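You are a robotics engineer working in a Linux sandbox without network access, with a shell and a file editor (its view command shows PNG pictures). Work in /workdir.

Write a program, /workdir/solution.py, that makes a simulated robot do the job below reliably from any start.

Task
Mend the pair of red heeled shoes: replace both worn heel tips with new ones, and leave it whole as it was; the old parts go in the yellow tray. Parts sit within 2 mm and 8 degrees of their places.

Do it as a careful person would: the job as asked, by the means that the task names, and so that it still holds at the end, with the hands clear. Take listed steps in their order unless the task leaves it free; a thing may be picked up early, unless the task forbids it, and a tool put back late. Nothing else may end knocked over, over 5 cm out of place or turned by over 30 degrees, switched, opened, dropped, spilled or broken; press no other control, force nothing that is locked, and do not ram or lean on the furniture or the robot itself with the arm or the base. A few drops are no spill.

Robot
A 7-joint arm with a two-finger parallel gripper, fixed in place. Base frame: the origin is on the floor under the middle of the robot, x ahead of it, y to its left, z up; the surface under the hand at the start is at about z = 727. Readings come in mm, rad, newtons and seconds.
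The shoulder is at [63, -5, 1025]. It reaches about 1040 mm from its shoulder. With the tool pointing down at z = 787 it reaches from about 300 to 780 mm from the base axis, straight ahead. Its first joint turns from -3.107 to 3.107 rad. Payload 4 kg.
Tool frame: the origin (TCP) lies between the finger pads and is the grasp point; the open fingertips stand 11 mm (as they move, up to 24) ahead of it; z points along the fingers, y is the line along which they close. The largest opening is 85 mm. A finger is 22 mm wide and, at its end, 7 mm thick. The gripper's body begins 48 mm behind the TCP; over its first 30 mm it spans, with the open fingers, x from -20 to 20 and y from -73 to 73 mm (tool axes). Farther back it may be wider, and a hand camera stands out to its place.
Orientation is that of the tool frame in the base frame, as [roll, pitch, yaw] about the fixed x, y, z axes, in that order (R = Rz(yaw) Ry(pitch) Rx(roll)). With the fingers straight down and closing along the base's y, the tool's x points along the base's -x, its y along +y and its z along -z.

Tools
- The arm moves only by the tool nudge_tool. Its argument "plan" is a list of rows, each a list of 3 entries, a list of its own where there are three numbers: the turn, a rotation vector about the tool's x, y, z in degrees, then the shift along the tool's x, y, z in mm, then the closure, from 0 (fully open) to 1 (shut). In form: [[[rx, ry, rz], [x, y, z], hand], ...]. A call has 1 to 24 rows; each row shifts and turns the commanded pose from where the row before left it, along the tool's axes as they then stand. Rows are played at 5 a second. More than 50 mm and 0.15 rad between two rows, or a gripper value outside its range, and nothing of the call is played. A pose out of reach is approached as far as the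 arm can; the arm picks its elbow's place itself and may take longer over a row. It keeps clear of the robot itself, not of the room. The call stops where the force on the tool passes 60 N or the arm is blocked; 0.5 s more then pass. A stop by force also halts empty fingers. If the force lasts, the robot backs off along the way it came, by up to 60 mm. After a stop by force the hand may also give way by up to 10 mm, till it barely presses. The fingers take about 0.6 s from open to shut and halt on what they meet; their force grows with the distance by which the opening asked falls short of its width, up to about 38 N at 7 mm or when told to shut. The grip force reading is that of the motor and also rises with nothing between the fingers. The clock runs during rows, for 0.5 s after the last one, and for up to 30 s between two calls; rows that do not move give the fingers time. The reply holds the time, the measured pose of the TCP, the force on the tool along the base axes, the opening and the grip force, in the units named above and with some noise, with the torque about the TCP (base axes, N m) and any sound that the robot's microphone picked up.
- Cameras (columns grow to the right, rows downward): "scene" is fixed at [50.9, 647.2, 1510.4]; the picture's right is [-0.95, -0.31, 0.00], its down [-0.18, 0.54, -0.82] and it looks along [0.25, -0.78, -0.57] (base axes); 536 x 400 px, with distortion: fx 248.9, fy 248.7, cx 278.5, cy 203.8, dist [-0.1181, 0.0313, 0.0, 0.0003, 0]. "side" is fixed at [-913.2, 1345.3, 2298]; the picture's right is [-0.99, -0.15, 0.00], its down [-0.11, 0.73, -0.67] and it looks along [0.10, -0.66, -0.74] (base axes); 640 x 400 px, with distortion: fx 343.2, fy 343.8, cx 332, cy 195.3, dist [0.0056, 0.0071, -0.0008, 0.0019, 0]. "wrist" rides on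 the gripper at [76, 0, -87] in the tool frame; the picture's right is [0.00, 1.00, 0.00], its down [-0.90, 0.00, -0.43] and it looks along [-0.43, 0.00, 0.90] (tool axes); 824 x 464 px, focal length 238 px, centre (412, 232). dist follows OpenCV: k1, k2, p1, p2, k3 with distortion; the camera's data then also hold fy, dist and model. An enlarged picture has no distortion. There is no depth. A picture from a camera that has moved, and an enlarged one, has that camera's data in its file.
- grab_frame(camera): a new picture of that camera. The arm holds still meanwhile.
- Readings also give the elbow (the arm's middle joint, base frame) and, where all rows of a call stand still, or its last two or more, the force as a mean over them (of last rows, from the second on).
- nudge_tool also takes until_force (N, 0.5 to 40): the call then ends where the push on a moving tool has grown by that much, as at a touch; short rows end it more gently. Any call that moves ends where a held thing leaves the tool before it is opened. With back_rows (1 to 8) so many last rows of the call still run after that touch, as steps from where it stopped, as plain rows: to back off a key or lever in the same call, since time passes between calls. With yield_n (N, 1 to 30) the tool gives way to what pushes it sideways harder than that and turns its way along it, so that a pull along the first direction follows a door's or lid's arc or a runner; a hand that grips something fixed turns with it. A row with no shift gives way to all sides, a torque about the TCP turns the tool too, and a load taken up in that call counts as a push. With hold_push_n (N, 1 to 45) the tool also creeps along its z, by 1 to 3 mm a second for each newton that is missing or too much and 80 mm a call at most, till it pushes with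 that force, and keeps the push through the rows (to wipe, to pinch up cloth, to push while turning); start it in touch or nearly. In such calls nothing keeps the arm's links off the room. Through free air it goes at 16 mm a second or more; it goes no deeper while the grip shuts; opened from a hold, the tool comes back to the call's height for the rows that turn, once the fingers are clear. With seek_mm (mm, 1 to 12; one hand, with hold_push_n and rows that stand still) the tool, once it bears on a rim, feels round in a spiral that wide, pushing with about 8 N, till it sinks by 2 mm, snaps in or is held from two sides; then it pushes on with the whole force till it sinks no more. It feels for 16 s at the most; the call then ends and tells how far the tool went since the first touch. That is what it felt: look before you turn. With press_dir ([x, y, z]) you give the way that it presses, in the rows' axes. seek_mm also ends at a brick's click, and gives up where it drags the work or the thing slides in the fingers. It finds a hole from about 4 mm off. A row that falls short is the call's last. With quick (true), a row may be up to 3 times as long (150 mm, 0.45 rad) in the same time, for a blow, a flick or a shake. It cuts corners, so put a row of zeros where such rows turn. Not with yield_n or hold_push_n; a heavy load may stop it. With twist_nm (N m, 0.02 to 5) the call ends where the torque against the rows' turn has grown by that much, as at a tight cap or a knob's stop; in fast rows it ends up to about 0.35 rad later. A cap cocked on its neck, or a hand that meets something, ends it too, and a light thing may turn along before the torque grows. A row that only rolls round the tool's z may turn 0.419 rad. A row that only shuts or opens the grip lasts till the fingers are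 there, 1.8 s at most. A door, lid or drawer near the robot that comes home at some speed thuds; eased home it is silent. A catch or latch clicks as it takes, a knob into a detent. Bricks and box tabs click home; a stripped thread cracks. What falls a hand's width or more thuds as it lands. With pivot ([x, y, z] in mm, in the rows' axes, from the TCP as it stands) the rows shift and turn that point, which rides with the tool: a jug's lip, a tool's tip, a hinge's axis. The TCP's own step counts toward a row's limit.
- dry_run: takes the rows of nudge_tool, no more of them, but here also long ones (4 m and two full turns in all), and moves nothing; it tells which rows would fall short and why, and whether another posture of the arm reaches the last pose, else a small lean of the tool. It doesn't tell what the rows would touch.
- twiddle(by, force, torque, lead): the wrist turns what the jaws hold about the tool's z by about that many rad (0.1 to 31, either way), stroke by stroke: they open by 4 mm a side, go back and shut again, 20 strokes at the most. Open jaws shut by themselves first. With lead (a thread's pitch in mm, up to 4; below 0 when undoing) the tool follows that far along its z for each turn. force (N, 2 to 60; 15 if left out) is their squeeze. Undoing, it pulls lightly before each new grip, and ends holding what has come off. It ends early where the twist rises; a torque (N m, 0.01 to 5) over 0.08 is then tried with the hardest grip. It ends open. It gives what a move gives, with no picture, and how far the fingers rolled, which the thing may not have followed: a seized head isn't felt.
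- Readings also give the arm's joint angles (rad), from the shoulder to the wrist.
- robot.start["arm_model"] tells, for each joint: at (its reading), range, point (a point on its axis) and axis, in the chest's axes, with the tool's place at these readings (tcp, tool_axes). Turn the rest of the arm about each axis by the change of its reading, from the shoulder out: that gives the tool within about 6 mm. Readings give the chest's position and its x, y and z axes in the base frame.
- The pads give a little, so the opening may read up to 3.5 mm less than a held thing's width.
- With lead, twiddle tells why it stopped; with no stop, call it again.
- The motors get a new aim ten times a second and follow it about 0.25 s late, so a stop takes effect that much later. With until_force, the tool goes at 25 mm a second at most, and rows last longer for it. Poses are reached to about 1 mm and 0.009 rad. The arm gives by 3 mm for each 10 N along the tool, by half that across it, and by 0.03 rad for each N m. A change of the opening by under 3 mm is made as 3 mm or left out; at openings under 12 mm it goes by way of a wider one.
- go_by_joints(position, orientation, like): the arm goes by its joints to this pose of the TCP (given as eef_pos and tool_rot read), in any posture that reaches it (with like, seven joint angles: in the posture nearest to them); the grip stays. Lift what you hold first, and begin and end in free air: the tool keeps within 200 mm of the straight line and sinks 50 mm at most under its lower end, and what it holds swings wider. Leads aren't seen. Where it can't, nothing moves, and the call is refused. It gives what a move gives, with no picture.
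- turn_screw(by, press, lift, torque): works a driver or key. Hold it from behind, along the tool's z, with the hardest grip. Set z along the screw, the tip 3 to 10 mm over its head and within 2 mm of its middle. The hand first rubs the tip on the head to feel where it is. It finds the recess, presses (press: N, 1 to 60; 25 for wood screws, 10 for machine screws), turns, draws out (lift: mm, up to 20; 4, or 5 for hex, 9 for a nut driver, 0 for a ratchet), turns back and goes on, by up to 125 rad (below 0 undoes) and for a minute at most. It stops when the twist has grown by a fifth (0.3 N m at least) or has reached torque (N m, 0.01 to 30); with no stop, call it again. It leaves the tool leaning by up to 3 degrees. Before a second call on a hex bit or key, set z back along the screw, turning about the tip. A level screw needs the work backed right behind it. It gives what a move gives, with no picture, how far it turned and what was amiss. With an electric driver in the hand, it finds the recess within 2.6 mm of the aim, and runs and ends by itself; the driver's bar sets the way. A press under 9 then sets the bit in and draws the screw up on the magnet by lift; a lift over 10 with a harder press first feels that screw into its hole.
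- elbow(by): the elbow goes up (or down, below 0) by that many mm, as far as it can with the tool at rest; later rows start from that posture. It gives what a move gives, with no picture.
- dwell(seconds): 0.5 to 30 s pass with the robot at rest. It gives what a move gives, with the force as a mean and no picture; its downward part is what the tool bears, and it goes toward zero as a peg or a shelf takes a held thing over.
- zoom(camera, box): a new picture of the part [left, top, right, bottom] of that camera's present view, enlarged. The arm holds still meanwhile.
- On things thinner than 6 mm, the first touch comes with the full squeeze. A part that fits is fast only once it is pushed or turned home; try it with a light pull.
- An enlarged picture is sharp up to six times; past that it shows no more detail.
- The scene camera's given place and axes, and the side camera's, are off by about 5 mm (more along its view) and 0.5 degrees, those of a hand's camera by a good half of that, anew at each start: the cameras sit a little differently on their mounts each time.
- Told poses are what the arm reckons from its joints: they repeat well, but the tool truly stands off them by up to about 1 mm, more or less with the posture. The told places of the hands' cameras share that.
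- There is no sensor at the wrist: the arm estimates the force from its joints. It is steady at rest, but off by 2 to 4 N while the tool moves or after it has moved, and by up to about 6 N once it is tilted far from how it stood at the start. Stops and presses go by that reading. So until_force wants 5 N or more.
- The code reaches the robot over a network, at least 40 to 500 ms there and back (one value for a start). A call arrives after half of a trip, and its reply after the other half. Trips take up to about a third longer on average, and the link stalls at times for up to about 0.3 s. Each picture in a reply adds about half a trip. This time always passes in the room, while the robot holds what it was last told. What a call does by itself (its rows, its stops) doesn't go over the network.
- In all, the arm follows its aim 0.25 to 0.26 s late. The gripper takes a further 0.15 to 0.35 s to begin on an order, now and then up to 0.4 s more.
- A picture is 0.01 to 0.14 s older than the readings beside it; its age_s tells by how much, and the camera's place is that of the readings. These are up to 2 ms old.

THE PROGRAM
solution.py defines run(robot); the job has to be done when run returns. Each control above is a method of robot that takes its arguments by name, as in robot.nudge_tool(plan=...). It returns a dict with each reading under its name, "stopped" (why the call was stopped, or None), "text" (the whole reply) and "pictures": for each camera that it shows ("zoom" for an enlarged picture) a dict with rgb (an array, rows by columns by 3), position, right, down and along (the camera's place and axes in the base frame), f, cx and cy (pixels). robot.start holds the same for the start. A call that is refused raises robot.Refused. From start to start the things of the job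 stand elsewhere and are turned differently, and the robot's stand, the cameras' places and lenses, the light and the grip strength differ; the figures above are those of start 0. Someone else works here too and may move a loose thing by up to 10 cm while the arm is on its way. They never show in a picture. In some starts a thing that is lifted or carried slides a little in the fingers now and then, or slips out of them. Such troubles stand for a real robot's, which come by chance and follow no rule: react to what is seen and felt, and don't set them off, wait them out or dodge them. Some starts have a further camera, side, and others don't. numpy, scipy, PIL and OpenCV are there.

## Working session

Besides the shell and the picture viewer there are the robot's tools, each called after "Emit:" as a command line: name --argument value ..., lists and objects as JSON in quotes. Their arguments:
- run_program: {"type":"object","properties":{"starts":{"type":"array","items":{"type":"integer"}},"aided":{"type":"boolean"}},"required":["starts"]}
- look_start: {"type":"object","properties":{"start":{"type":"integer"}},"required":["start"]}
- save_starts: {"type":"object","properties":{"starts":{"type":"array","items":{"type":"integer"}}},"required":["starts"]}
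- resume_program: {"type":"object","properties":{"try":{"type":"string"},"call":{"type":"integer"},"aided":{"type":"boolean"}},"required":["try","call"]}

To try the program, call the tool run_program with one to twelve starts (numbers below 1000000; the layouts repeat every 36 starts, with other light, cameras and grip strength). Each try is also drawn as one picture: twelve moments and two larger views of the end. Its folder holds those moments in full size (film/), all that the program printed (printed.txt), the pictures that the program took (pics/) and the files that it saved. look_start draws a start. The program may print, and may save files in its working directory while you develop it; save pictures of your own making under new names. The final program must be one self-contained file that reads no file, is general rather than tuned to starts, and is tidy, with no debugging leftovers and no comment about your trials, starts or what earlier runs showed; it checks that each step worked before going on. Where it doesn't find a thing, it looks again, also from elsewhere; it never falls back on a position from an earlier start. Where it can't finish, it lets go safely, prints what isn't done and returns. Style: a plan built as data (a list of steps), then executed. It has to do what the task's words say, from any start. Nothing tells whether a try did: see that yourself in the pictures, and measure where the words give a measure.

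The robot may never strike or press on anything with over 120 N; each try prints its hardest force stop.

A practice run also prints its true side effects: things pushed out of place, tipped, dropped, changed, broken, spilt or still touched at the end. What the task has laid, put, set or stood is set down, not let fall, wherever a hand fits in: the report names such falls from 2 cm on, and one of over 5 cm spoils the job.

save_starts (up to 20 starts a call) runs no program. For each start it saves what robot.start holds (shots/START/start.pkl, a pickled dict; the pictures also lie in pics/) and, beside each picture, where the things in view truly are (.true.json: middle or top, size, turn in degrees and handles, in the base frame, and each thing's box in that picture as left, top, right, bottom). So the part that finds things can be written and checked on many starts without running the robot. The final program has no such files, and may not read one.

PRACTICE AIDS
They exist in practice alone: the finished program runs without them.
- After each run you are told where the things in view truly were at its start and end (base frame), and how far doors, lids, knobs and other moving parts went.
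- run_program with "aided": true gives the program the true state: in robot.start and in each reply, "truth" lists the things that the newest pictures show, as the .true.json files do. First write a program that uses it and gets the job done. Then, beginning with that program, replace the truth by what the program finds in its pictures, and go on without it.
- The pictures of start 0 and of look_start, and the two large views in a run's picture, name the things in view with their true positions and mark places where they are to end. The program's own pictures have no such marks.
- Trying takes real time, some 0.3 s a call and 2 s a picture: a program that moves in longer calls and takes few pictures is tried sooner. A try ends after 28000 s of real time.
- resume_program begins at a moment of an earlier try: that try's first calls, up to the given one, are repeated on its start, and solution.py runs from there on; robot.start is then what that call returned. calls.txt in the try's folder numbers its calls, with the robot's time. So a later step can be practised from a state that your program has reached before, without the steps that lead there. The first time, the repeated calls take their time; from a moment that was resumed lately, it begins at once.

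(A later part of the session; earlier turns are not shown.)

```bash
cd /workdir && cat src/f_plan.py
```

```text
# ---------------------------------------------------------------- planning

@dataclass(eq=False)
class Choice:
    """A pose for the tool to grip or let go in, with the tip's width there and the opening of the fingers round it."""
    cost: float
    tool: np.ndarray = None
    width: float = None
    opening: float = None

    def __lt__(self, other):
        return self.cost < other.cost


NO_CHOICE = Choice(np.inf)


class Planner:
    """Chooses grasps and places that the arm reaches and the hand has room for."""

    def __init__(self, arm, room, failed=()):
        self.arm, self.room, self.failed = arm, room, failed

    def way_up(self, tool):
        """Poses from this one up to the travel height, first sliding out along the pads."""
        out = unit(Z - tool[2, 1] * tool[:3, 1])
        poses = [shifted(tool, step * out) for step in (0, 12, 24, 36)]
        start = poses[-1]
        rise = max(self.room.bench[2, 3] + TRAVEL_HEIGHT - start[2, 3], 0)
        return poses + [self.arm.within_reach(shifted(start, share * rise * Z)) for share in (0.25, 0.5, 0.75, 1)]

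    def low_way(self, goal, hold):
        """Stops by which the held tip gets to this pose close over the bench, or None if there is no room for that."""
        here = self.arm.tool
        corners = pose(goal[:3, 3], here[:3, :3]), pose(here[:3, 3], goal[:3, :3])
        for lift, corner in itertools.product((0, 25, 50), corners if abs(self.arm.turn_to(goal)) < 2 else ()):
            stops = [shifted(stop, lift * Z) for stop in (here, corner, goal)] + [goal]
            poses = straight([here] + stops, 12)
            hull = np.vstack([apply(tool @ inverse(hold.grasp), TIP_HULL[::3]) for tool in poses])
            if (self.room.distance(hull, 4) >= 4 and self.room.clearance(poses, hold.width, 1) >= 0
                    and all(self.strain(tool) < np.inf for tool in poses)):
                return stops
        return None

    def strain(self, tool):
        """How awkward a pose is for the arm; infinite where it is out of reach."""
        tool = shifted(tool, 30 * Z)
        spare = self.arm.spare_reach(tool)
        elbow, roll, bend, twist = self.arm.posture(tool)[3:]
        if spare < 0 or elbow > 2.4 or bend > MOST_BEND or np.linalg.norm(self.arm.to_wrist(tool)[:2]) < 230:
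            return np.inf
        straightness = np.clip(1 - np.sin(bend) * np.cos(roll) / 0.3, 0, 1)
        return (lean_of(tool) / 0.7) ** 2 + 3 * max(abs(twist) - 2.3, 0) + max(30 - spare, 0) / 30 + 4 * straightness

    def lookout(self, tip):
        """The point of the bench from above which the camera sees this tip best."""
        bench, outline = self.room.bench, apply(tip, TIP_PLATE[::5])
        x, y, _ = apply(inverse(bench), tip[:3, 3])

        def cost(spot):
            hidden = 1 - in_sight(apply(bench, (*spot, TRAVEL_HEIGHT + 87)), outline, bench, TALL).mean()
            return 400 * hidden + np.hypot(spot[0] - x - 20, spot[1] - y)

        return min(((min(x + dx, 150), y + dy) for dx in range(-70, 81, 30) for dy in range(-120, 121, 30)), key=cost)

    def best(self, options, later=lambda tool, note: 0.0):
        """Of (cost, tool, width, note), the cheapest with room for the hand; later adds a cost that is slow to work out."""
        choice = NO_CHOICE
        for cost, tool, width, note in sorted(options, key=lambda option: option[0] + (lean_of(option[1]) / 0.7) ** 2):
            if cost + (lean_of(tool) / 0.7) ** 2 >= choice.cost:
                break
            cost += self.strain(tool) + 4 * sum(np.less(apart(tool, other), (25, 0.35)).all() for other in self.failed)
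            if cost >= choice.cost or self.room.clearance([tool], width, 0) < -0.7:
                continue
            for play, extra in ((12, 0.0), (7, 0.8), (4, 3.0)):
                if cost + extra < choice.cost and self.room.clearance([tool], width + play, 0) >= 0:
                    spare = self.room.clearance([shifted(tool, 4 * Z)] + self.way_up(tool)[1:], width + play)
                    total = cost + extra + 3 * (1 - spare / 6) ** 2
                    if spare >= 0 and total < choice.cost:
                        choice = min(choice, Choice(total + later(tool, note), tool, width, width + play))
        return choice

    def can_seat(self, seat, grasp, width):
        tool = seat @ grasp
        return (np.abs(grasp[:2, 1]).max() > 0.98 and overhang(grasp, width) < 4 and lean_of(grasp) < 0.72
                and self.strain(tool) < np.inf and self.room.clearance([shifted(tool, 6 * Z)], width + 12) >= 0)

    def grasp_to_pull(self, seat):
        """A grasp on the tip on a heel; far off, the hand leans so that the shoulder has less of the arm to bear."""
        def burden(tool):
            span = np.linalg.norm(self.arm.to_wrist(tool)[:2]) + np.linalg.norm((tool[:3, 3] - self.arm.shoulder)[:2])
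            return max(span - 1050, 0) / 15

        return self.best([(cost + burden(seat @ grasp), seat @ grasp, width, None) for grasp, width, cost in square_grasps()])

    def pose_to_press(self, seat):
        """A pose in which the shut fingers stand on the tread."""
        place = seat[:3, 3] + finger_reach(0) * Z
        return self.best([(0.0, pose(place, hand_axes(heading(seat) + quarter * np.pi / 2)), 0, None) for quarter in range(4)])

    def grasp_to_seat(self, tip, seat):
        """A grasp with which the tip can go straight onto the heel."""
        return self.best([(cost + self.strain(seat @ grasp), tip @ grasp, width, (grasp, width))
                          for grasp, width, cost in square_grasps()
                          if lean_of(tip @ grasp) < MOST_LEAN and abs((tip @ grasp)[2, 1]) < 0.3],
                         lambda tool, hold: 0.0 if self.can_seat(seat, *hold) else np.inf)

    def grasp_to_move(self, tip, righting, step):
        """Any grasp that lifts the tip; with righting, one that gets it nearer to lying tread up."""
        return self.best([(cost + righting * (8 + laying), tip @ grasp, width, None)
                          for grasp, width, cost, laying in all_grasps(tuple(np.round(tip[2, :3] * 20)), step)
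                          if lean_of(tip @ grasp) < MOST_LEAN])

    def grasp_for(self, tip, seat, thorough=True):
        """The next grasp for a tip that is bound for this seat, or for the tray if there is none."""
        choice = NO_CHOICE if seat is None else self.grasp_to_seat(tip, seat)
        if choice.cost > 10:
            choice = min(choice, self.grasp_to_move(tip, seat is not None, 15))
        if thorough and choice.cost > (6 if seat is None else 14):
            choice = min(choice, self.grasp_to_move(tip, seat is not None, 7.5))
        return choice

    def open_spots(self, near, tray):
        """The roomiest points of the bench, each with a cost."""
        spots = []
        for x, y in itertools.product(range(-60, 151, 30), range(-360, 301, 30)):
            spot = apply(self.room.bench, (x, y, 0))
            ring = circle(spot + 7 * Z, 42, 24, 0)[:, :3]
            if self.room.distance(np.vstack([ring, (ring + spot + 7 * Z) / 2]), 3) >= 3 and not is_over(tray, spot):
                headroom = self.room.distance((spot + 110 * Z)[None], 100)
                spots.append(((100 - headroom) / 15 + np.linalg.norm((spot - near)[:2]) / 150, spot))
        return sorted(spots, key=lambda entry: entry[0])[:25]

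    def place_on_bench(self, hold, tray, seat):
        """Where to lay the held tip so that it can be taken up well again, as the tool's pose there."""
        postures = list(ways_to_lay(hold.grasp, hold.width)) + [(DOWN @ hold.grasp[:3, :3].T, 40.0)]
        options = []
        for (spot_cost, spot), (axes, cost) in itertools.product(self.open_spots(self.arm.tool[:3, 3], tray), postures):
            place = spot + drop_height(axes, hold.grasp, hold.width) * Z
            for yaw in np.arange(12) * np.pi / 6:
                tool = stood_on(place, rot(yaw * Z) @ axes) @ hold.grasp
                options.append((spot_cost + cost + 0.2 * apart(tool, self.arm.tool)[1], tool, hold.width, cost))

        def sequel(tool, expected):
            retaking = self.grasp_for(tool @ inverse(hold.grasp), seat, False).cost
            return np.clip(retaking - expected - 2, 0, 7) + (0 if self.low_way(self.way_up(tool)[3], hold) else 1.5)

        return self.best(options, sequel)

    def place_in_tray(self, tray, hold, taken):
        """A spot on the tray's floor, apart from the tips already there, as the tool's pose."""
        grasp, width, options = hold.grasp, hold.width, []
        for x, y, quarter, lean in itertools.product((-30, 0, 30), (-14, 0, 14), range(4), (0, 0.15, 0.3, 0.45, 0.6)):
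            spot = apply(tray, (x, y, TRAY_FLOOR + 1))
            crowding = sum(max(55 - np.linalg.norm((spot - other[:3, 3])[:2]), 0) for other in taken) / 10
            axes = hand_axes(heading(tray) + quarter * np.pi / 2, lean * unit(np.cross(spot - self.arm.shoulder, Z)))
            tip = stood_on(spot, axes @ grasp[:3, :3].T)
            tool = tip @ grasp
            tool = shifted(tool, max(spot[2] + 3 - apply(tool, hand_skin(round(width) + 12)[0][0])[:, 2].min(), 0) * Z)
            cost = crowding + abs(y) / 20 + (x == 0) + 0.3 * apart(tool, self.arm.tool)[1] + 4 * (1 - abs(tip[2, 2]))
            options.append((cost, tool, width, None))
        return self.best(options)
```

```bash
cd /workdir && cat src/g_job.py | head -420
```

```text
# ---------------------------------------------------------------- the job

MODELS = {WORN: worn_tip_edges, NEW: new_tip_edges}
HANDICAP = {WORN: 0.13, NEW: 0.0}  # an outline without ribs is more easily met by chance
LOOKOUTS = [(70, 200), (-65, 0), (140, 170), (70, -200), (-40, 220), (-40, -220), (140, -170), (60, 0), (60, -360),
            (-40, 450), (140, 290)]
FREE_OPENING = 56.0


class Job:
    """The steps of the repair, and what is known so far about the things on the bench."""

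    def __init__(self, robot):
        self.arm = Arm(robot)
        self.eye = Eye(robot, self.arm)
        self.sketches = {kind: Sketches(model) for kind, model in MODELS.items()}
        self.bench = self.tray = self.held = self.lost_at = self.pale = None
        self.seats, self.heels, self.clicked = {}, {}, set()
        self.loose = []
        self.failed = []  # tool poses at which gripping or setting down went amiss

    # -------- moving about

    def room(self, without=None, with_tips=True):
        others = [(tip.frame, TIP) for tip in self.loose if with_tips and tip is not without]
        others += [(self.seats[side], TIP) for side, state in self.heels.items() if state != BARE and side != without]
        return Room(self.bench, others + ([] if self.tray is None else [(self.tray.frame, TRAY)]))

    def planner(self, without=None):
        return Planner(self.arm, self.room(without), self.failed)

    def check_grip(self):
        if self.held and self.arm.width < self.held.width - 4:
            self.arm.grip()
            if self.arm.width < 5:
                kind, self.held, self.lost_at = self.held.kind, None, self.arm.tool[:3, 3]
                raise Mishap(f"a {kind} tip slipped out of the fingers")
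            self.held.width = self.arm.width

    def check(self, arrived):
        """Raise a mishap if the held tip is gone or the arm did not get there."""
        reason = self.arm.stopped or "out of reach"
        self.check_grip()
        if not arrived:
            raise Mishap(f"the arm did not get through ({reason})")

    def rise(self):
        if self.arm.tool[2, 3] < self.bench[2, 3] + TRAVEL_HEIGHT - 10:
            self.check(self.arm.through(self.planner().way_up(self.arm.tool)[1:]))

    def off_the_wall(self, tool):
        """The pose, drawn back to where the hand has room to turn."""
        excess = apply(inverse(self.bench), tool[:3, 3])[0] - 60
        return self.arm.nearest(shifted(tool, -max(excess, 0) * self.bench[:3, 0]))

    def travel(self, goal):
        """Go over everything to a pose at travel height."""
        self.rise()
        self.arm.unwind()
        self.check_grip()
        if self.arm.elbow_sag() > 80:
            self.arm.move_elbow(self.arm.elbow_sag() - 15)
        if self.arm.elbow_sag() > 80:
            self.stretch()
        if abs(self.arm.turn_to(goal)) > 0.3:
            for stop in (self.off_the_wall(self.arm.tool), self.off_the_wall(goal)):
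                if apart(stop, self.arm.tool)[0] > 5 or apart(stop, self.arm.tool)[1] > 0.3:
                    self.check(self.arm.swing(stop))
        if apart(goal, self.arm.tool)[0] > 3 or apart(goal, self.arm.tool)[1] > 0.025:
            self.check(self.arm.swing(goal))

    def stretch(self):
        """High up and away from the bench, bring the arm back into its usual posture."""
        bearing = self.arm.posture(self.bench @ pose(axes=DOWN))[0]
        place = self.arm.shoulder * (1, 1, 0) + 380 * rot(bearing * Z) @ X + (self.bench[2, 3] + 340) * Z
        self.check(self.arm.line(pose(place, self.arm.aim[:3, :3])))
        with contextlib.suppress(self.arm.robot.Refused):
            self.arm.regain_posture(pose(place, hand_axes(bearing)))
        self.check(not self.arm.stopped)

    def approach(self, tool):
        """Go to the last stop before this pose."""
        way = self.planner().way_up(tool)[:2:-1]
        self.travel(way[0])
        self.check(self.arm.through(way[1:]))

    def look_from(self, x, y):
        """Bring the camera over this point of the bench, or as near as the arm gets."""
        place = apply(self.bench, (min(x, 150) - 76, y, TRAVEL_HEIGHT))
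        self.travel(self.arm.nearest(pose(place, hand_axes(heading(self.bench)))))

    # -------- looking

    def find_shoes(self):
        """Look round for the two heels, then measure them from close by."""
        self.arm.open_to(FREE_OPENING)
        for bearing in (0.15, 0.8, -0.6, 1.4, -1.2):
            out = rot(bearing * Z) @ X
            place = self.arm.shoulder * (1, 1, 0) + 330 * out + (BENCH_HEIGHT + 370) * Z
            self.check(self.arm.swing(pose(place, hand_axes(bearing, 0.4 * np.cross(out, Z)))))
            self.eye.calibrate()
            for guess in bench_guesses(self.eye.whole(), 3):
                seats = {side: seat_of(guess, side) for side in (LEFT, RIGHT)}
                view = self.eye.close_up([seat[:3, 3] for seat in seats.values()], 32)
                seats = {side: find_upright(view, plate_edges, seat, 8, 0.16) for side, seat in seats.items()}
                if min(agreement(view, plate_edges, seat) for seat in seats.values()) > 0.5:
                    if self.measure_shoes(bench_under(seats)):
                        return
                    break
        raise Trouble("the shoes are not in sight")

    def measure_shoes(self, bench):
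        views = {LEFT: [], RIGHT: []}
        seats = {side: seat_of(bench, side) for side in views}
        for y, height in ((0, 280), (60, TRAVEL_HEIGHT), (-60, TRAVEL_HEIGHT)):
            self.check(self.arm.swing(self.arm.nearest(pose(apply(bench, (-50, y, height)), hand_axes(heading(bench))))))
            for side, seat in seats.items():
                views[side].append(self.eye.close_up(seat[:3, 3], 30))
                seats[side] = find_upright(views[side][-1], plate_edges, seat, 4, 0.08)
                if agreement(views[side][-1], plate_edges, seats[side]) < 0.62:
                    return False
        self.seats = {side: fit(views[side], plate_edges, seat, UPRIGHT, (1.5, 1, 0.7)) for side, seat in seats.items()}
        self.bench = bench_under(self.seats)
        self.seats = {side: seat_of(self.bench, side) for side in views}
        self.pale = min(face_tone(views[side][-1], seat) for side, seat in self.seats.items())
        self.heels = {side: self.read_heel(side, views[side][-1])[0] for side in views}
        return True

    def read_heel(self, side, view=None):
        """What is on a heel, and the pose of the tip that is there or belongs there."""
        seat = self.seats[side]
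        view = view or self.eye.close_up(seat[:3, 3], 32)
        bare = find_upright(view, bare_heel_edges, seat, 3, 0, 1.5)
        if min(hole.mean() for hole in np.split(support(view, bare_heel_edges, bare, (MARK,))[1], 2)) > 0.5:
            return BARE, bare
        _, tip = scan(view, new_tip_edges, shifted(seat, 5 * Z), lattice((X, Y, Z), (1, 1, 6), 1.0))
        tip = fit([view], new_tip_edges, tip, (2, 2, 4, 0.03, 0.03, 0.1), (1.5, 1, 0.7, 0.5))
        if agreement(view, new_tip_edges, tip, (MARK,)) > 0.6:
            return NEW, tip
        if face_tone(view, seat) > self.pale - 0.3:
            return WORN, seat
        raise Mishap("the picture does not show what is on the heel")

    def inspect_heel(self, side):
        self.look_from(35, side * HEEL_GAP / 2)
        self.heels[side], tip = self.read_heel(side)
        return tip

    def locate_tray(self):
        """Find the tray, look at it from straight above, and return that picture."""
        last = (20, -200) if self.tray is None else apply(inverse(self.bench), self.tray.frame[:3, 3])[:2]
        for spot in [last] + sorted(LOOKOUTS, key=lambda other: np.linalg.norm(np.subtract(other, last))):
            for _ in range(3):
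                self.look_from(*spot)
                view = self.eye.whole()
                tray = find_tray(view, Room(self.bench))
                if tray is None:
                    break
                spot, before = apply(inverse(self.bench), tray.frame[:3, 3])[:2], spot
                if tray.share > 0.7 and np.linalg.norm(spot - before) < 30:
                    self.tray = tray
                    return view
        raise Trouble("the yellow tray is not in sight")

    def is_scrapped(self, tip):
        return tip.kind == WORN and is_over(self.tray, tip.frame[:3, 3])

    def examine(self, kind, point, least=0.6, expected=()):
        """Take a close picture of this point; returns the tip of this kind that lies there, or None."""
        view = self.eye.close_up(point, 42)
        frame = find_tip(view, self.room(with_tips=False), self.sketches[kind], point, expected)
        found = Tip(kind, frame, likeness(view, MODELS[kind], frame) - HANDICAP[kind])
        lowest = apply(frame, TIP_HULL)[:, 2].min() - self.bench[2, 3]
        is_pale = face_tone(view, frame) > self.pale - 0.45
        off_the_rack = in_sight(frame[:3, 3] + 99 * Z, frame[:3, 3] - 99 * Z, self.bench, FIXTURES["stud rack"])
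        if not (found.quality >= least and -8 < lowest < 32 and is_pale == (kind == WORN) and off_the_rack):
            return None
        sunk = max(TRAY_FLOOR * is_over(self.tray, frame[:3, 3]) - 0.5 - lowest, 0)
        found.frame = shifted(frame, sunk * (view.eye - frame[:3, 3]) / (view.eye[2] - frame[2, 3]))
        self.loose = [tip for tip in self.loose if apart(tip.frame, frame)[0] > 16] + [found]
        return found

    def examine_again(self, tip, least):
        self.loose.remove(tip)
        return self.examine(tip.kind, apply(tip.frame, Sketches.MIDDLE), least, [tip.frame])

    def tips_in_view(self, view, kind, least, wanted):
        """Examine the likely spots of one picture in turn, and yield the tips that are found."""
        seen = []
        for score, point in tip_spots(view, Room(self.bench), kind):
            if score > least and wanted(point) and all(np.linalg.norm(point - other) > 22 for other in seen):
                tip = self.examine(kind, point)
                if tip:
                    seen.append(tip.frame[:3, 3])
                    yield tip

    def search(self, kind):
        """Go over the bench for a tip of this kind that is still to be dealt with, first quickly, then with care."""
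        known = [tip.frame[:3, 3] for tip in reversed(self.loose) if tip.kind == kind and not self.is_scrapped(tip)]
        hints = [self.planner().lookout(pose(point)) for point in [self.lost_at] + known if point is not None]
        self.loose = [tip for tip in self.loose if tip.kind != kind or self.is_scrapped(tip)]
        for least, sure in ((0.28, 0.69), (0.14, 0.6)):
            for spot in hints + LOOKOUTS:
                self.look_from(*spot)
                middle = apply(self.bench, (*spot, 0))
                for tip in self.tips_in_view(self.eye.whole(), kind, least, lambda p: np.linalg.norm(p - middle) < 260):
                    if not self.is_scrapped(tip):
                        tip = self.look_closely(tip, sure)
                        if tip:
                            return tip
        raise Trouble(f"no loose {kind} tip is in sight")

    def look_closely(self, tip, sure):
        """Measure a loose tip, and any next to it, from where nothing hides it."""
        self.look_from(*self.planner().lookout(tip.frame))
        tip = self.examine_again(tip, sure)
        for score, point in tip_spots(self.eye.whole(), Room(self.bench), NEW) if tip else ():
            if score > 0.28 and 25 < np.linalg.norm(point - apply(tip.frame, Sketches.MIDDLE)) < 110:
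                self.examine(NEW, point)
        return tip if tip in self.loose else None

    def measure_held(self):
        """Look how the tip sits in the fingers now."""
        view = self.eye.close_up(apply(self.arm.tool @ inverse(self.held.grasp), Sketches.MIDDLE), 30)
        tool = self.eye.tool_of(view)
        frame, quality = find_held(view, MODELS[self.held.kind], tool, tool @ inverse(self.held.grasp))
        if quality < 0.5:
            return False
        self.held.grasp, self.held.width = inverse(frame) @ tool, self.arm.width
        return True

    def count_in_tray(self, most):
        view = self.locate_tray()
        self.loose = [tip for tip in self.loose if tip.kind != WORN]
        return len(list(itertools.islice(self.tips_in_view(view, WORN, 0.15, lambda p: is_over(self.tray, p)), most)))

    # -------- handling

    def close_on(self, kind, frame, tool, width):
        """Move in from the last stop and grip a tip where it has this width."""
        opening = self.arm.width
        self.failed.append(tool)
        self.check(self.arm.through(self.planner().way_up(tool)[3:1:-1]))
        self.arm.feel(tool, 9)
        if apart(self.arm.tool, tool)[0] > 2.5:
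            raise Mishap("the fingers met something on the way in")
        self.arm.grip()
        if not 5 < self.arm.width < width + 3:
            self.arm.open_to(opening)
            raise Mishap("the fingers did not close on the tip")
        self.failed.pop()
        self.held = Hold(kind, inverse(frame) @ self.arm.tool, self.arm.width)

    def pick_up(self, tip, seat=None):
        """Grip and lift a loose tip, with a last look at it from just above."""
        for slack in (1, 1.6, 2.5):
            planned, choice = tip.frame, self.planner(tip).grasp_for(tip.frame, seat)
            if choice.tool is None:
                raise Trouble(f"the fingers have no room round the {tip.kind} tip")
            gap, turn = apart(self.arm.tool, choice.tool)
            if gap > 45 or turn > 0.15:
                self.rise()
                self.arm.set_opening(choice.opening)
                self.approach(choice.tool)
            self.lost_at = planned[:3, 3]
            tip = self.examine_again(tip, 0.5)
            if tip and np.less(apart(tip.frame, planned), (4 * slack, 0.15 * slack)).all():
                break
            if not tip or tip.quality < 0.69:
                raise Mishap("the tip is no longer where it lay")
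        else:
            raise Mishap("the tip's pose stays uncertain")
        tools = [blend(choice.tool, tip.frame @ inverse(planned) @ choice.tool, share) for share in (1, 0.7, 0.35)]
        tool = next((tool for tool in tools if self.room(tip).clearance([tool], choice.opening) > -0.4), choice.tool)
        self.arm.open_to(choice.opening)
        self.close_on(tip.kind, tip.frame, tool, choice.width)
        self.loose.remove(tip)
        self.lost_at = None
        self.check(self.arm.through(self.planner().way_up(self.arm.tool)[1:4], 8))
        self.measure_held()

    def set_down(self, choice):
        """From the last stop, lower the held tip onto its place, let go and leave."""
        def lowest():
            return apply(choice.tool @ inverse(self.held.grasp), TIP_HULL)[:, 2].min()

        planned = lowest()
        self.measure_held()
        tool = shifted(choice.tool, max(planned - lowest(), 0) * Z)
        self.check(self.arm.line(self.planner().way_up(tool)[2]))
        self.arm.feel(shifted(tool, -Z), 8)
        self.check_grip()
        if apart(self.arm.tool, tool)[0] > 12:
            self.failed.append(tool)
            self.arm.line(self.planner().way_up(tool)[3])
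            raise Mishap("the tip met something on the way down")
        self.loose.append(Tip(self.held.kind, self.arm.tool @ inverse(self.held.grasp)))
        self.held = None
        self.arm.open_to(choice.opening)
        self.rise()

    def lay_aside(self, seat=None):
        """Lay the held tip on an open part of the bench, as near to tread up as can be."""
        planner = self.planner()
        choice = planner.place_on_bench(self.held, self.tray, seat)
        if choice.tool is None:
            raise Trouble("there is no room to lay the tip down")
        stops = planner.low_way(planner.way_up(choice.tool)[3], self.held)
        if stops:
            self.check(self.arm.through(stops, 15))
        else:
            self.approach(choice.tool)
        self.set_down(choice)

    def pull_off(self, side):
        """Grip the worn tip on a heel and pull it straight up."""
        seat = self.seats[side]
        choice = self.planner(side).grasp_to_pull(seat)
        if choice.tool is None:
            raise Trouble("the heel is out of reach")
        self.arm.set_opening(choice.opening)
        self.approach(choice.tool)
        self.close_on(WORN, seat, choice.tool, choice.width)
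        pulled = self.arm.tug()
        if not pulled and self.arm.width > 5:
            self.arm.move_elbow(-120)  # with the elbow out, the shoulder has more force to spare
            pulled = self.arm.tug()
        if not pulled or self.arm.width < 5:
            self.held, self.lost_at = None, seat[:3, 3]
            self.arm.open_to(FREE_OPENING)
            self.inspect_heel(side)
            raise Mishap("the worn tip did not come off in the fingers")
        self.heels[side] = BARE

    def put_in_tray(self):
        taken = [tip.frame for tip in self.loose if is_over(self.tray, tip.frame[:3, 3])]
        for trusted in (False, False, True):
            choice = self.planner().place_in_tray(self.tray.frame, self.held, taken)
            if choice.tool is None:
                raise Trouble("the tray is out of reach")
            self.approach(choice.tool)
            if trusted or tray_misfit(self.eye.whole(), self.tray) < 0.13:
                break
            self.locate_tray()
        self.set_down(choice)

    def take_new_tip(self, seat):
        """Get a new tip into the fingers so that it can go on this seat."""
        for _ in range(6):
            if self.held and self.held.kind == NEW and self.planner().can_seat(seat, self.held.grasp, self.held.width):
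                return
            if self.held:
                self.lay_aside(seat)
            found = self.search(NEW)
            tips = [tip for tip in self.loose if tip is found or tip.kind == NEW and tip.quality > 0.75]
            costs = [self.planner(tip).grasp_for(tip.frame, seat, False).cost - 3 * (tip is found) for tip in tips]
            self.pick_up(tips[np.argmin(costs)], seat)
        raise Mishap("the new tip does not sit right in the fingers")

    def insert(self, side):
        """Put the held tip's pins into the heel's holes, push it home and let go."""
        over = self.seats[side] @ self.held.grasp
        back = unit(over[:3, 0] * (1, 1, 0))
        self.travel(self.planner().way_up(shifted(over, -35 * back))[-1])
        state, seat = self.read_heel(side)
        if state != BARE:
            self.heels[side] = state
            raise Mishap("the heel is not bare")
        if not self.measure_held() or not self.planner().can_seat(seat, self.held.grasp, self.held.width):
            self.lay_aside(seat)
            raise Mishap("the new tip has shifted in the fingers")
        home = seat @ self.held.grasp
        self.check(self.arm.through([shifted(home, 40 * Z), shifted(home, 15 * Z)], 10))
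        self.arm.seek(-Z, 40, 4)
        self.check_grip()
        self.note_click(side)
        if side not in self.clicked and self.arm.tool[2, 3] - home[2, 3] > 9.5:
            self.arm.line(shifted(self.arm.tool, 15 * Z), 5)
            raise Mishap("the pins missed the holes")
        self.held, self.heels[side] = None, NEW
        self.arm.open_to(self.arm.width + 12)
        self.rise()

    def note_click(self, side):
        if any("snap" in sound or "click" in sound for sound in self.arm.sounds):
            self.clicked.add(side)

    def press_home(self, side):
        """Press on the tread with shut fingers."""
        choice = self.planner(side).pose_to_press(self.seats[side])
        if choice.tool is None:
            raise Trouble("the heel is out of reach")
        self.arm.grip()
        self.approach(choice.tool)
        self.arm.line(shifted(choice.tool, -2 * Z), 4, until_force=7)
        self.arm.press(50)
        self.note_click(side)
        self.rise()

    # -------- steps

    def remove_worn_tip(self, side):
        if self.tray is None:
            self.locate_tray()
        if self.heels[side] == WORN and not self.held:
            self.pull_off(side)
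        self.scrap_worn_tips()

    def scrap_worn_tips(self):
        """See to it that every worn tip that is off its heel lies in the tray."""
        due = sum(state != WORN for state in self.heels.values())
        if self.held and self.held.kind == NEW:
            self.lay_aside()
        while self.held or self.count_in_tray(due) < due:
            if not self.held:
                self.pick_up(self.search(WORN))
            self.put_in_tray()

    def fit_new_tip(self, side):
        if self.heels[side] == WORN:
```

```bash
cd /workdir && sed -n '418,490p' src/g_job.py; cat dev/trace.py; cat build.sh lg sm; ls runs 2>/dev/null | tail -5; ls
```

```text
    def fit_new_tip(self, side):
        if self.heels[side] == WORN:
            raise Trouble("the worn tip is still on the heel")
        if self.heels[side] == BARE:
            self.take_new_tip(self.seats[side])
            self.insert(side)
        if self.heels[side] == NEW and side not in self.clicked:
            self.press_home(side)
        tip = self.inspect_heel(side)
        if self.heels[side] != NEW or apart(tip, self.seats[side])[0] > 2.5:
            self.clicked.discard(side)
            self.lost_at = tip[:3, 3]
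            raise Mishap("the new tip does not sit on the heel")

    def empty_hand(self):
        """Lay down what a step that failed has left in the fingers, at worst on whatever is below them."""
        if self.held:
            try:
                self.lay_aside()
            except (Mishap, Trouble, self.arm.robot.Refused):
                self.arm.feel(shifted(self.arm.tool, (self.bench[2, 3] - self.arm.tool[2, 3]) * Z), 8)
                self.held = None
                self.arm.open_to(self.arm.width + 12)

    def clear_hand(self):
        self.rise()
        self.arm.set_opening(FREE_OPENING)
        self.travel(self.arm.nearest(pose(apply(self.bench, (-70, 0, 280)), hand_axes(heading(self.bench)))))


PLAN = [
    ("find the shoes", Job.find_shoes, ()),
    ("move the left worn tip to the tray", Job.remove_worn_tip, (LEFT,)),
    ("move the right worn tip to the tray", Job.remove_worn_tip, (RIGHT,)),
    ("fit a new tip on the left heel", Job.fit_new_tip, (LEFT,)),
    ("fit a new tip on the right heel", Job.fit_new_tip, (RIGHT,)),
    ("see that the worn tips are still in the tray", Job.scrap_worn_tips, ()),
    ("let go of anything that is still held", Job.empty_hand, ()),
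    ("take the hand clear", Job.clear_hand, ()),
]
ATTEMPTS = 8


def attempt(job, step, arguments):
    """Do a step, trying again after mishaps; returns why it is not done, or None."""
    for _ in range(ATTEMPTS):
        try:
            return step(job, *arguments)
        except (Mishap, job.arm.robot.Refused) as mishap:
            reason = str(mishap)
            print(f"Trying again: {reason}.")
        except Trouble as trouble:
            return str(trouble)
    return reason


def run(robot):
    job = Job(robot)
    undone = []
    for name, step, arguments in PLAN:
        reason = attempt(job, step, arguments)
        if reason:
            undone.append(f"Not done: {name} ({reason}).")
        if job.bench is None:
            break
    print("\n".join(undone) or "Both heels have new tips, and the worn ones are in the yellow tray.")


# ======================= dev tracing (not part of the final program)
import time as _time
np.set_printoptions(precision=1, suppress=True, linewidth=200)
_log = open('log.txt', 'w'); _print = print
def print(*a, **k):
    _print(*a, **k)
    if 'file' not in k: _print('##', *a, file=_log)
_depth = [0]; _job = [None]; _clock = [0.0]; _calls = [0]; _kept = {}
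def _f(v):
    if isinstance(v, np.ndarray) and v.shape == (4, 4):
        b = _job[0].bench
        T = v if b is None else inverse(b) @ v
        return f'<{T[:3,3]} {Rotation.from_matrix(T[:3,:3]).as_euler("xyz", degrees=True).round()}>'
    if isinstance(v, np.ndarray) and v.shape == (3,):
        b = _job[0].bench
        return str(v if b is None else apply(inverse(b), v))
    if isinstance(v, Tip): return f'Tip({v.kind},{_f(v.frame)})'
    if isinstance(v, (tuple, list)): return '(' + ', '.join(_f(x) for x in v) + ')'
    if isinstance(v, (float, np.floating)): return f'{v:.2f}'
    if isinstance(v, View): return 'view'
    if isinstance(v, Choice): return _f(v.tool)
    if callable(v): return 'fn'
    return str(v)
def _say(*a): print(f'{_calls[0]:3d} {_clock[0]:6.1f}', '  ' * _depth[0] + ' '.join(str(x) for x in a), file=_log, flush=True)
def _trace(cls, name, enter=True):
    f = getattr(cls, name)
    def g(self, *a, **k):
        if cls is Job: _job[0] = self
        if enter: _say(name, *[_f(x) for x in a])
        _depth[0] += 1
        try: r = f(self, *a, **k)
        finally: _depth[0] -= 1
        if not enter: _say(name, *[_f(x) for x in a], '->', _f(r))
        elif r is not None: _say(name, '->', _f(r))
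        if name in ('measure_held', 'close_on') and self.held:
            T = inverse(self.held.grasp); _say('  held', T[:3, 3].round(2), np.degrees(rotvec(DOWN @ T[:3, :3])), 'w', self.arm.width)
        if name == 'find_shoes':
            _say('bench', self.bench[:3, 3], round(np.degrees(heading(self.bench)), 1), _f(list(self.seats.values())), self.heels, 'pale', self.pale, 'mount', self.eye.mount[:3, 3])
        if name == 'locate_tray': _say('  tray', _f(self.tray.frame), self.tray.share, self.tray.level)
        return r
    setattr(cls, name, g)
for _n in ('find_shoes', 'remove_worn_tip', 'fit_new_tip', 'clear_hand', 'empty_hand', 'pull_off', 'put_in_tray', 'search', 'pick_up', 'lay_aside',
           'insert', 'press_home', 'push_down', 'close_on', 'set_down', 'look_closely', 'check_all', 'drag', 'stretch'):
    if hasattr(Job, _n): _trace(Job, _n)
for _n in ('examine', 'read_heel', 'measure_held', 'locate_tray', 'count_in_tray', 'measure_shoes'):
    if hasattr(Job, _n): _trace(Job, _n, False)
def _ptrace(name):
    f = getattr(Planner, name)
    def g(self, *a, **k):
        t0 = _time.process_time(); r = f(self, *a, **k)
        if name == 'grasp_for' and len(a) > 2: return r
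        g = ''
        if r.tool is not None and name.startswith('grasp'):
            G = inverse(a[0]) @ r.tool; g = f'{G[:3,3]} lean {np.degrees(lean_of(G)):.0f} yaw {np.degrees(yaw_and_lean(G)[0]):.0f}'
        _say(name, _f(r.cost), _f(r.opening), _f(r.tool), g, f'{_time.process_time()-t0:.1f}s'); return r
    setattr(Planner, name, g)
for _n in ('grasp_for', 'grasp_to_pull', 'place_on_bench', 'place_in_tray'): _ptrace(_n)
_note = Arm.note; _hot = [0]
def _note2(self, reply):
    _note(self, reply); self.text = reply['text']; _clock[0] = reply['time']
    if reply is not self.robot.start: _calls[0] += 1
    heard = [l for l in reply['text'].splitlines() if l.startswith('heard')]
    _peak[0] = max(_peak[0], -self.force[2])
    if _job[0] and (self.stopped or heard or 'out of reach' in self.text or np.abs(self.force).max() > 7):
        _say('  !', self.stopped and self.stopped[:90], heard, 'F', self.force, 'w', self.width, _f(self.tool), 'aim z', _f(self.aim[2, 3] - self.tool[2, 3]), 'SHORT ' + str(self.joints) if 'out of reach' in self.text else '')
Arm.note = _note2
for _n in ('whole', 'close_up'):
    def _mk(f):
        def g(self, *a):
            v = f(self, *a); _calls[0] += 1; v.call = _calls[0]
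            _kept[_calls[0]] = (v.frame, v.f, v.centre, cv2.imencode('.png', v.rgb)[1], self.arm.tool, self.arm.width, a); return v
        return g
    setattr(Eye, _n, _mk(getattr(Eye, _n)))
_ft = find_tip
def find_tip(view, room, sketches, near, e=()):
    r = _ft(view, room, sketches, near, e); _say('  find_tip', _f(r), 'agree', _f(agreement(view, sketches.model, r)), 'tone', _f(face_tone(view, r))); return r
_fh = find_held
def find_held(view, model, tool, guess):
    r = _fh(view, model, tool, guess); _say('  find_held moved', _f(apart(r[0], guess)), 'agree', _f(r[1])); return r
_tm = tray_misfit
def tray_misfit(*a):
    r = _tm(*a); _say('tray_misfit', _f(r)); return r
_trace(Job, 'approach')
_seek = Arm.seek
def _seek2(self, *a):
    _seek(self, *a); _say('SEEK', [l for l in self.text.splitlines() if l.startswith(('the tool went', 'stopped', 'heard', 'mean'))], _f(self.tool), 'F', self.force)
Arm.seek = _seek2
_me = Arm.move_elbow
def _me2(self, by):
    _me(self, by); _say('ELBOW', by, self.joints)
Arm.move_elbow = _me2
_tug = Arm.tug; _peak = [0]
def _tug2(self):
    _peak[0] = 0; _hot[0] = 1; q = np.array(self.joints); d = np.linalg.norm((self.tool[:3, 3] - self.shoulder)[:2])
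    r = _tug(self); _hot[0] = 0; _say('TUG', r, 'peak', _peak[0], 'dist', round(d), str(q.round(2).tolist())); return r
Arm.tug = _tug2
_run = run
def run(robot):
    import pickle
    try: _run(robot)
    finally:
        j = _job[0]; pickle.dump(dict(views=_kept, bench=j.bench, seats=j.seats, tray=j.tray and j.tray.frame), open('data.pkl', 'wb'))
PLAN = [(n, getattr(Job, s.__name__), a) for n, s, a in PLAN]
_unw = Arm.unwind
def _unw2(self):
    q = self.joints; c = _calls[0]; r = _unw(self)
    if _calls[0] != c: _say('UNWIND', r, _calls[0] - c, np.round(q, 2).tolist(), '->', np.round(self.joints, 2).tolist(), 'lean', round(np.degrees(lean_of(self.tool))))
    return r
Arm.unwind = _unw2
#!/bin/bash
cd /workdir
if [ "$1" = final ]; then cat src/[a-z]_*.py > solution.py; else cat src/[a-z]_*.py dev/trace.py > solution.py; fi
python -c "import ast;ast.parse(open('solution.py').read())" && python -m pyflakes solution.py 2>/dev/null; wc -l solution.py
#!/bin/bash
# condensed log: lg run [from-pattern]
cut -c1-${W:-170} /workdir/runs/$1/log.txt | sed -n "/${2:-find_shoes}/,\$p" | grep -v "look_closely\|search ->\|examine.*-> Tip\|measure_held -> True\|! None \[\]\|pick_up\|set_down\|locate_tray\|! stopped in row 3: it sank\|close_on" | sed 's/  */ /g'
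#!/usr/bin/env python
import sys,glob,re,os
for r in sorted(glob.glob(f'/workdir/runs/{sys.argv[1]}_*'),key=lambda r:int(r.split('start')[-1])):
    s=open(r+'/log.txt').read()
    F=[[float(x) for x in m.split()] for m in re.findall(r' F \[([^\]]*)\]',s)]
    ends=re.findall(r'read_heel -?1 -> \(new, <\[([^\]]*)\]',s)
    mv=[m for m in re.findall(r'find_held moved \(([\d.]+), ([\d.]+)\) agree ([\d.]+)',s) if float(m[0])>4 or float(m[1])>.25 or float(m[2])<.65]
    print(r.split('start')[-1],'snap',len(re.findall(r"! .*heard: snap",s)),'thud',s.count('thud'),'press',s.count(' press_home'),'lay',s.count(' lay_aside'),'stretch',s.count(' stretch'),'elbow',s.count('ELBOW'),'short',s.count('SHORT'),
      'maxF',max(max(map(abs,f)) for f in F) if F else 0,'z',[e.split()[2] for e in ends],'misfit',max(re.findall(r'tray_misfit ([\d.]+)',s) or [0]),'held',mv)
036_start67
036_start68
036_start69
036_start70
036_start71
build.sh
dev
lg
pics
runs
shots
sm
solution.py
src
start0
v
```

```bash
cd /workdir && ls runs/035_start52; head -c 2500 runs/035_start52/calls.txt; echo; grep -n "TUG\|ELBOW\|stretch\|UNWIND" runs/035_start52/log.txt | cut -c1-200; grep -h "TUG" runs/036_*/log.txt runs/035_*/log.txt | cut -c1-140
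```

```text
calls.txt
data.pkl
film
film.png
log.txt
pics
printed.txt
solution.py
1 3.1 s nudge_tool
2 9.6 s nudge_tool
3 11.7 s nudge_tool
4 11.9 s zoom
5 12.4 s grab_frame
6 12.9 s zoom
7 15.0 s nudge_tool
8 15.3 s zoom
9 15.7 s zoom
10 17.2 s nudge_tool
11 17.4 s zoom
12 17.9 s zoom
13 19.5 s nudge_tool
14 19.8 s zoom
15 20.2 s zoom
16 22.6 s elbow
17 24.1 s nudge_tool
18 24.3 s grab_frame
19 28.1 s nudge_tool
20 30.4 s nudge_tool
21 31.6 s nudge_tool
22 33.3 s nudge_tool
23 35.2 s nudge_tool
24 36.3 s nudge_tool
25 37.5 s nudge_tool
26 39.3 s nudge_tool
27 42.2 s nudge_tool
28 44.6 s nudge_tool
29 46.9 s nudge_tool
30 47.2 s grab_frame
31 47.5 s zoom
32 48.7 s nudge_tool
33 50.4 s nudge_tool
34 52.2 s nudge_tool
35 55.1 s nudge_tool
36 56.6 s nudge_tool
37 56.8 s grab_frame
38 57.9 s zoom
39 60.1 s nudge_tool
40 61.7 s nudge_tool
41 62.8 s nudge_tool
42 64.7 s nudge_tool
43 66.4 s nudge_tool
44 67.5 s nudge_tool
45 69.4 s nudge_tool
46 71.3 s nudge_tool
47 73.5 s nudge_tool
48 75.4 s nudge_tool
49 77.8 s nudge_tool
50 78.0 s grab_frame
51 78.3 s zoom
52 79.5 s nudge_tool
53 81.4 s nudge_tool
54 83.2 s nudge_tool
55 86.1 s nudge_tool
56 87.2 s elbow
57 90.8 s nudge_tool
58 97.3 s go_by_joints
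59 99.4 s nudge_tool
60 99.6 s grab_frame
61 100.7 s zoom
62 101.5 s zoom
63 105.2 s nudge_tool
64 105.4 s grab_frame
65 106.0 s zoom
66 107.8 s nudge_tool
67 108.0 s zoom
68 108.8 s grab_frame
69 111.9 s nudge_tool
70 114.3 s nudge_tool
71 114.5 s zoom
72 116.2 s nudge_tool
73 117.9 s nudge_tool
74 119.8 s nudge_tool
75 121.8 s nudge_tool
76 122.0 s zoom
77 125.4 s nudge_tool
78 130.5 s nudge_tool
79 130.7 s zoom
80 131.1 s zoom
81 133.6 s nudge_tool
82 138.0 s nudge_tool
83 139.5 s nudge_tool
84 141.7 s nudge_tool
85 145.0 s nudge_tool
86 145.3 s zoom
87 147.2 s nudge_tool
88 147.4 s grab_frame
89 148.0 s zoom
90 150.0 s nudge_tool
91 150.3 s zoom
92 151.0 s grab_frame
93 152.5 s nudge_tool
94 155.1 s nudge_tool
95 156.4 s nudge_tool
96 158.7 s nudge_tool
97 158.9 s zoom
98 160.8 s nudge_tool
99 162.6 s nudge_tool
100 164.3 s nudge_tool
101 166.3 s nudge_tool
102 166.5 s zoom
103 169.7 s nudge_tool
104 171.0 s nudge_tool
105 173.6 s nudge_tool
106 173.8 s zoom
107 174.3 s zoom
108 176.8 s nudge_tool
109 181.2 s nudge_tool
110 182.9 s nudge_tool
111 185.1 s nudge_tool
112 186.4 s nudge_tool
113 186.6 s zoom
114 188.7 s nudge_tool
115 188.9 s grab_frame
116 189.9 s zoom
117 190.5 s zoom
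118 193.2 s nudge_tool

7: 16   22.6     ELBOW 73.0944506502401 [-2.815, -0.494, -2.328, 1.679, -0.394, 1.138, 0.483]
18: 26   39.3     TUG True peak 18.9 dist 495 [-2.54, -0.78, -2.12, 1.54, -0.69, 1.22, 0.44]
40: 46   71.3     TUG True peak 9.3 dist 487 [-2.68, -0.86, -1.94, 1.56, -0.82, 1.31, 0.76]
50: 56   87.2       ELBOW 74.89289633375256 [-3.06, -0.953, -1.871, 1.18, -0.89, 1.569, 0.894]
51: 56   87.2       stretch
 25   31.1     TUG True peak 10.5 dist 548 [0.64, 0.64, 0.18, 1.45, -0.09, 0.98, -0.34]
 46   58.3     TUG True peak 21.3 dist 518 [0.43, 0.62, 0.18, 1.48, -0.12, 1.05, -0.12]
 30   36.7     TUG True peak 34.1 dist 528 [0.27, 0.6, 0.43, 1.54, -0.29, 0.97, 0.16]
 49   61.6     TUG True peak 17.5 dist 529 [0.06, 0.61, 0.43, 1.53, -0.31, 0.98, 0.38]
 26   36.6     TUG False peak 15.4 dist 446 [1.01, 0.49, -0.16, 1.73, 0.09, 0.93, 0.45]
 38   53.0     TUG True peak 9.7 dist 446 [1.0, 0.49, -0.18, 1.73, 0.11, 0.92, 0.44]
 59   85.3     TUG True peak 15.9 dist 507 [0.84, 0.61, -0.17, 1.51, 0.11, 1.03, 0.62]
 26   39.8     TUG True peak 19.9 dist 460 [0.42, 0.51, 0.23, 1.69, -0.13, 0.96, -0.14]
 46   73.0     TUG True peak 8.0 dist 445 [0.23, 0.48, 0.28, 1.74, -0.15, 0.94, 0.11]
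 25   33.7     TUG True peak 18.3 dist 531 [0.52, 0.67, -0.43, 1.5, 0.26, 0.96, 0.49]
 46   66.1     TUG True peak 20.6 dist 600 [0.69, 0.78, -0.04, 1.21, 0.11, 1.1, -0.84]
 26   43.0     TUG True peak 17.6 dist 537 [0.3, 0.62, 0.24, 1.52, -0.16, 0.94, 0.03]
 47   81.8     TUG True peak 21.5 dist 537 [0.1, 0.62, 0.25, 1.52, -0.2, 0.94, 0.26]
 26   40.0     TUG True peak 17.3 dist 509 [0.67, 0.62, -0.2, 1.5, 0.13, 1.03, 0.56]
 46   74.6     TUG True peak 17.5 dist 576 [0.76, 0.71, 0.15, 1.32, -0.04, 1.05, -0.74]
489  573.8     TUG True peak 15.3 dist 489 [0.55, 0.6, -0.37, 1.57, 0.24, 1.02, -0.18]
 27   41.7     TUG True peak 22.8 dist 514 [0.92, 0.61, -0.0, 1.48, 0.0, 1.04, -0.03]
 48   74.8     TUG True peak 22.1 dist 521 [0.72, 0.63, 0.0, 1.46, -0.0, 1.06, 0.18]
 27   34.5     TUG True peak 26.3 dist 563 [0.37, 0.68, 0.19, 1.41, -0.12, 0.98, -0.15]
 48   63.6     TUG True peak 19.3 dist 548 [0.16, 0.64, 0.16, 1.48, -0.12, 0.95, 0.04]
 25   30.5     TUG True peak 11.4 dist 575 [0.54, 0.74, 0.49, 1.38, -0.36, 1.03, 0.08]
 44   56.0     TUG True peak 8.7 dist 565 [0.35, 0.71, 0.48, 1.42, -0.36, 1.02, 0.27]
 27   37.8     TUG True peak 18.9 dist 614 [0.51, 0.79, 0.26, 1.2, -0.18, 1.08, -0.19]
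 50   72.1     TUG True peak 22.9 dist 591 [0.34, 0.74, 0.26, 1.3, -0.19, 1.04, -0.01]
 26   29.1     TUG True peak 16.2 dist 555 [0.01, 0.66, -0.26, 1.41, 0.21, 1.01, -0.3]
 47   56.4     TUG True peak 20.1 dist 549 [-0.2, 0.65, -0.28, 1.44, 0.2, 1.0, -0.1]
 26   41.0     TUG True peak 9.0 dist 456 [0.0, 0.7, 1.09, 1.72, -0.67, 1.15, 0.58]
 46   73.6     TUG True peak 14.1 dist 463 [-0.24, 0.7, 1.07, 1.7, -0.67, 1.15, 0.78]
 26   29.9     TUG True peak 20.6 dist 578 [0.33, 0.7, 0.02, 1.33, 0.0, 1.03, -0.26]
 47   57.8     TUG True peak 21.2 dist 561 [0.14, 0.66, 0.02, 1.4, -0.01, 0.99, -0.06]
 25   31.3     TUG True peak 14.5 dist 537 [0.23, 0.63, -0.14, 1.51, 0.13, 0.93, -0.38]
 46   62.8     TUG True peak 20.9 dist 520 [0.02, 0.65, -0.14, 1.47, 0.1, 1.03, -0.16]
 26   39.3     TUG True peak 18.9 dist 495 [-2.54, -0.78, -2.12, 1.54, -0.69, 1.22, 0.44]
 46   71.3     TUG True peak 9.3 dist 487 [-2.68, -0.86, -1.94, 1.56, -0.82, 1.31, 0.76]
 27   42.0     TUG True peak 24.1 dist 553 [0.65, 0.66, -0.0, 1.4, 0.07, 1.02, -0.8]
 47   78.2     TUG True peak 14.0 dist 634 [0.51, 0.84, -0.05, 1.04, 0.09, 1.19, -0.7]
 25   36.8     TUG True peak 13.2 dist 584 [-0.26, 0.78, -0.48, 1.3, 0.4, 1.07, -0.39]
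 45   68.8     TUG True peak 18.0 dist 582 [-0.46, 0.78, -0.49, 1.32, 0.39, 1.05, -0.2]
 26   29.1     TUG True peak 14.5 dist 511 [0.4, 0.63, 0.27, 1.52, -0.18, 1.02, -0.04]
 46   55.9     TUG True peak 17.8 dist 501 [0.2, 0.61, 0.28, 1.56, -0.19, 1.0, 0.18]
 27   35.8     TUG True peak 21.6 dist 549 [0.61, 0.71, 0.73, 1.47, -0.52, 1.07, 0.24]
 48   65.2     TUG True peak 16.7 dist 543 [0.42, 0.7, 0.72, 1.5, -0.53, 1.05, 0.46]
 26   37.6     TUG True peak 19.0 dist 574 [0.43, 0.79, 0.79, 1.39, -0.61, 1.12, 0.36]
 47   68.8     TUG True peak 17.1 dist 577 [0.24, 0.8, 0.78, 1.38, -0.62, 1.12, 0.56]
 27   32.0     TUG True peak 27.2 dist 498 [0.48, 0.6, 0.24, 1.57, -0.15, 1.0, 0.65]
 48   61.0     TUG True peak 20.7 dist 555 [0.25, 0.67, 0.2, 1.43, -0.22, 1.0, 0.87]
 25   36.9     TUG True peak 18.0 dist 410 [0.28, 0.53, -0.78, 1.82, 0.45, 0.97, -0.48]
 45   67.1     TUG True peak 7.7 dist 418 [0.04, 0.54, -0.78, 1.8, 0.45, 0.97, -0.23]
```

```bash
cd /workdir && W=200 ./lg 036_start61 | head -5; sed -n '/pull_off/,/put_in_tray/p' runs/036_start61/log.txt | cut -c1-190 | head -70
```

```text
 0 0.0 find_shoes
 15 16.2 read_heel 1 view -> (worn, <[ -0. 52. 149.8] [0. 0. 0.]>)
 15 16.2 read_heel -1 view -> (worn, <[ 0. -52. 149.8] [0. 0. 0.]>)
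 15 16.2 measure_shoes <[ 0.8 0. -0.5] [ 0. 0. -0.]> -> True
 15 16.2 bench [581.9 -53.6 740. ] -4.8 (<[ -0. 52. 149.8] [0. 0. 0.]>, <[ 0. -52. 149.8] [0. 0. 0.]>) {1: 'worn', -1: 'worn'} pale 5.133385181427002 mount [ 2.2 0.4 -0.7]
 17   18.3   pull_off 1
 17   18.3     grasp_to_pull 0.10 46.00 <[  1.   52.  165.6] [180.  -5.   0.]> [ 1.   0.  15.8] lean 5 yaw -0 0.0s
 17   18.3     approach <[  1.   52.  165.6] [180.  -5.   0.]>
 19   24.1     close_on worn <[ -0.   52.  149.8] [0. 0. 0.]> <[  1.   52.  165.6] [180.  -5.   0.]> 34.00
 22   28.6       held [-2.6 -0.1 15.6] [ 0.1  5.  -0.1] w 34.0
 24   30.6       ! None [] F [  6.   -3.8 -13. ] w 34.0 <[  1.2  52.  165.6] [180.  -5.   0.]> aim z 4.39 
 25   31.6       ! None [] F [  8.5  -3.8 -20.6] w 34.0 <[  1.1  52.  165.9] [180.  -5.   0.]> aim z 8.59 
 26   32.6       ! None [] F [  7.1  -4.  -24.7] w 34.0 <[  0.6  52.1 167.9] [180.  -4.   0.]> aim z 11.09 
 27   33.6       ! None [] F [  7.8  -3.7 -28.5] w 34.0 <[  0.2  51.8 169. ] [180.  -4.   0.]> aim z 14.49 
 28   34.7       ! None [] F [  8.2  -5.1 -33. ] w 34.0 <[ -0.1  52.  170.8] [180.  -4.   0.]> aim z 17.19 
 29   35.7       ! None [] F [  5.6  -2.6 -34.1] w 34.0 <[ -1.1  52.1 174. ] [180.  -4.   0.]> aim z 18.49 
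 30   36.7       ! None ['heard: pop'] F [-1.7 -3.3  4.8] w 34.0 <[  4.9  53.5 211.6] [-180.   -6.    0.]> aim z -14.61 
 30   36.7     TUG True peak 34.1 dist 528 [0.27, 0.6, 0.43, 1.54, -0.29, 0.97, 0.16]
 30   36.7   put_in_tray
 41   49.7   pull_off -1
 41   49.7     grasp_to_pull 0.10 46.00 <[  1.  -52.  165.6] [180.  -5.   0.]> [ 1.   0.  15.8] lean 5 yaw -0 0.0s
 41   49.7     approach <[  1.  -52.  165.6] [180.  -5.   0.]>
 43   54.2     close_on worn <[  0.  -52.  149.8] [0. 0. 0.]> <[  1.  -52.  165.6] [180.  -5.   0.]> 34.00
 46   58.5       held [-1.8 -0.1 15.7] [-0.   4.7 -0.2] w 34.0
 47   59.5       ! None [] F [  0.1  -1.  -10. ] w 34.0 <[  0.5 -52.1 165.6] [180.  -5.   0.]> aim z 0.05 
 48   60.5       ! None [] F [ -0.2  -0.1 -17.5] w 34.0 <[  0.3 -52.1 167.8] [180.  -5.   0.]> aim z 2.35 
 49   61.6       ! None ['heard: pop'] F [-0.1  1.7 -1.5] w 34.0 <[  1.  -52.3 179.2] [180.  -5.   0.]> aim z -4.55 
 49   61.6     TUG True peak 17.5 dist 529 [0.06, 0.61, 0.43, 1.53, -0.31, 0.98, 0.38]
 49   61.6   put_in_tray
```

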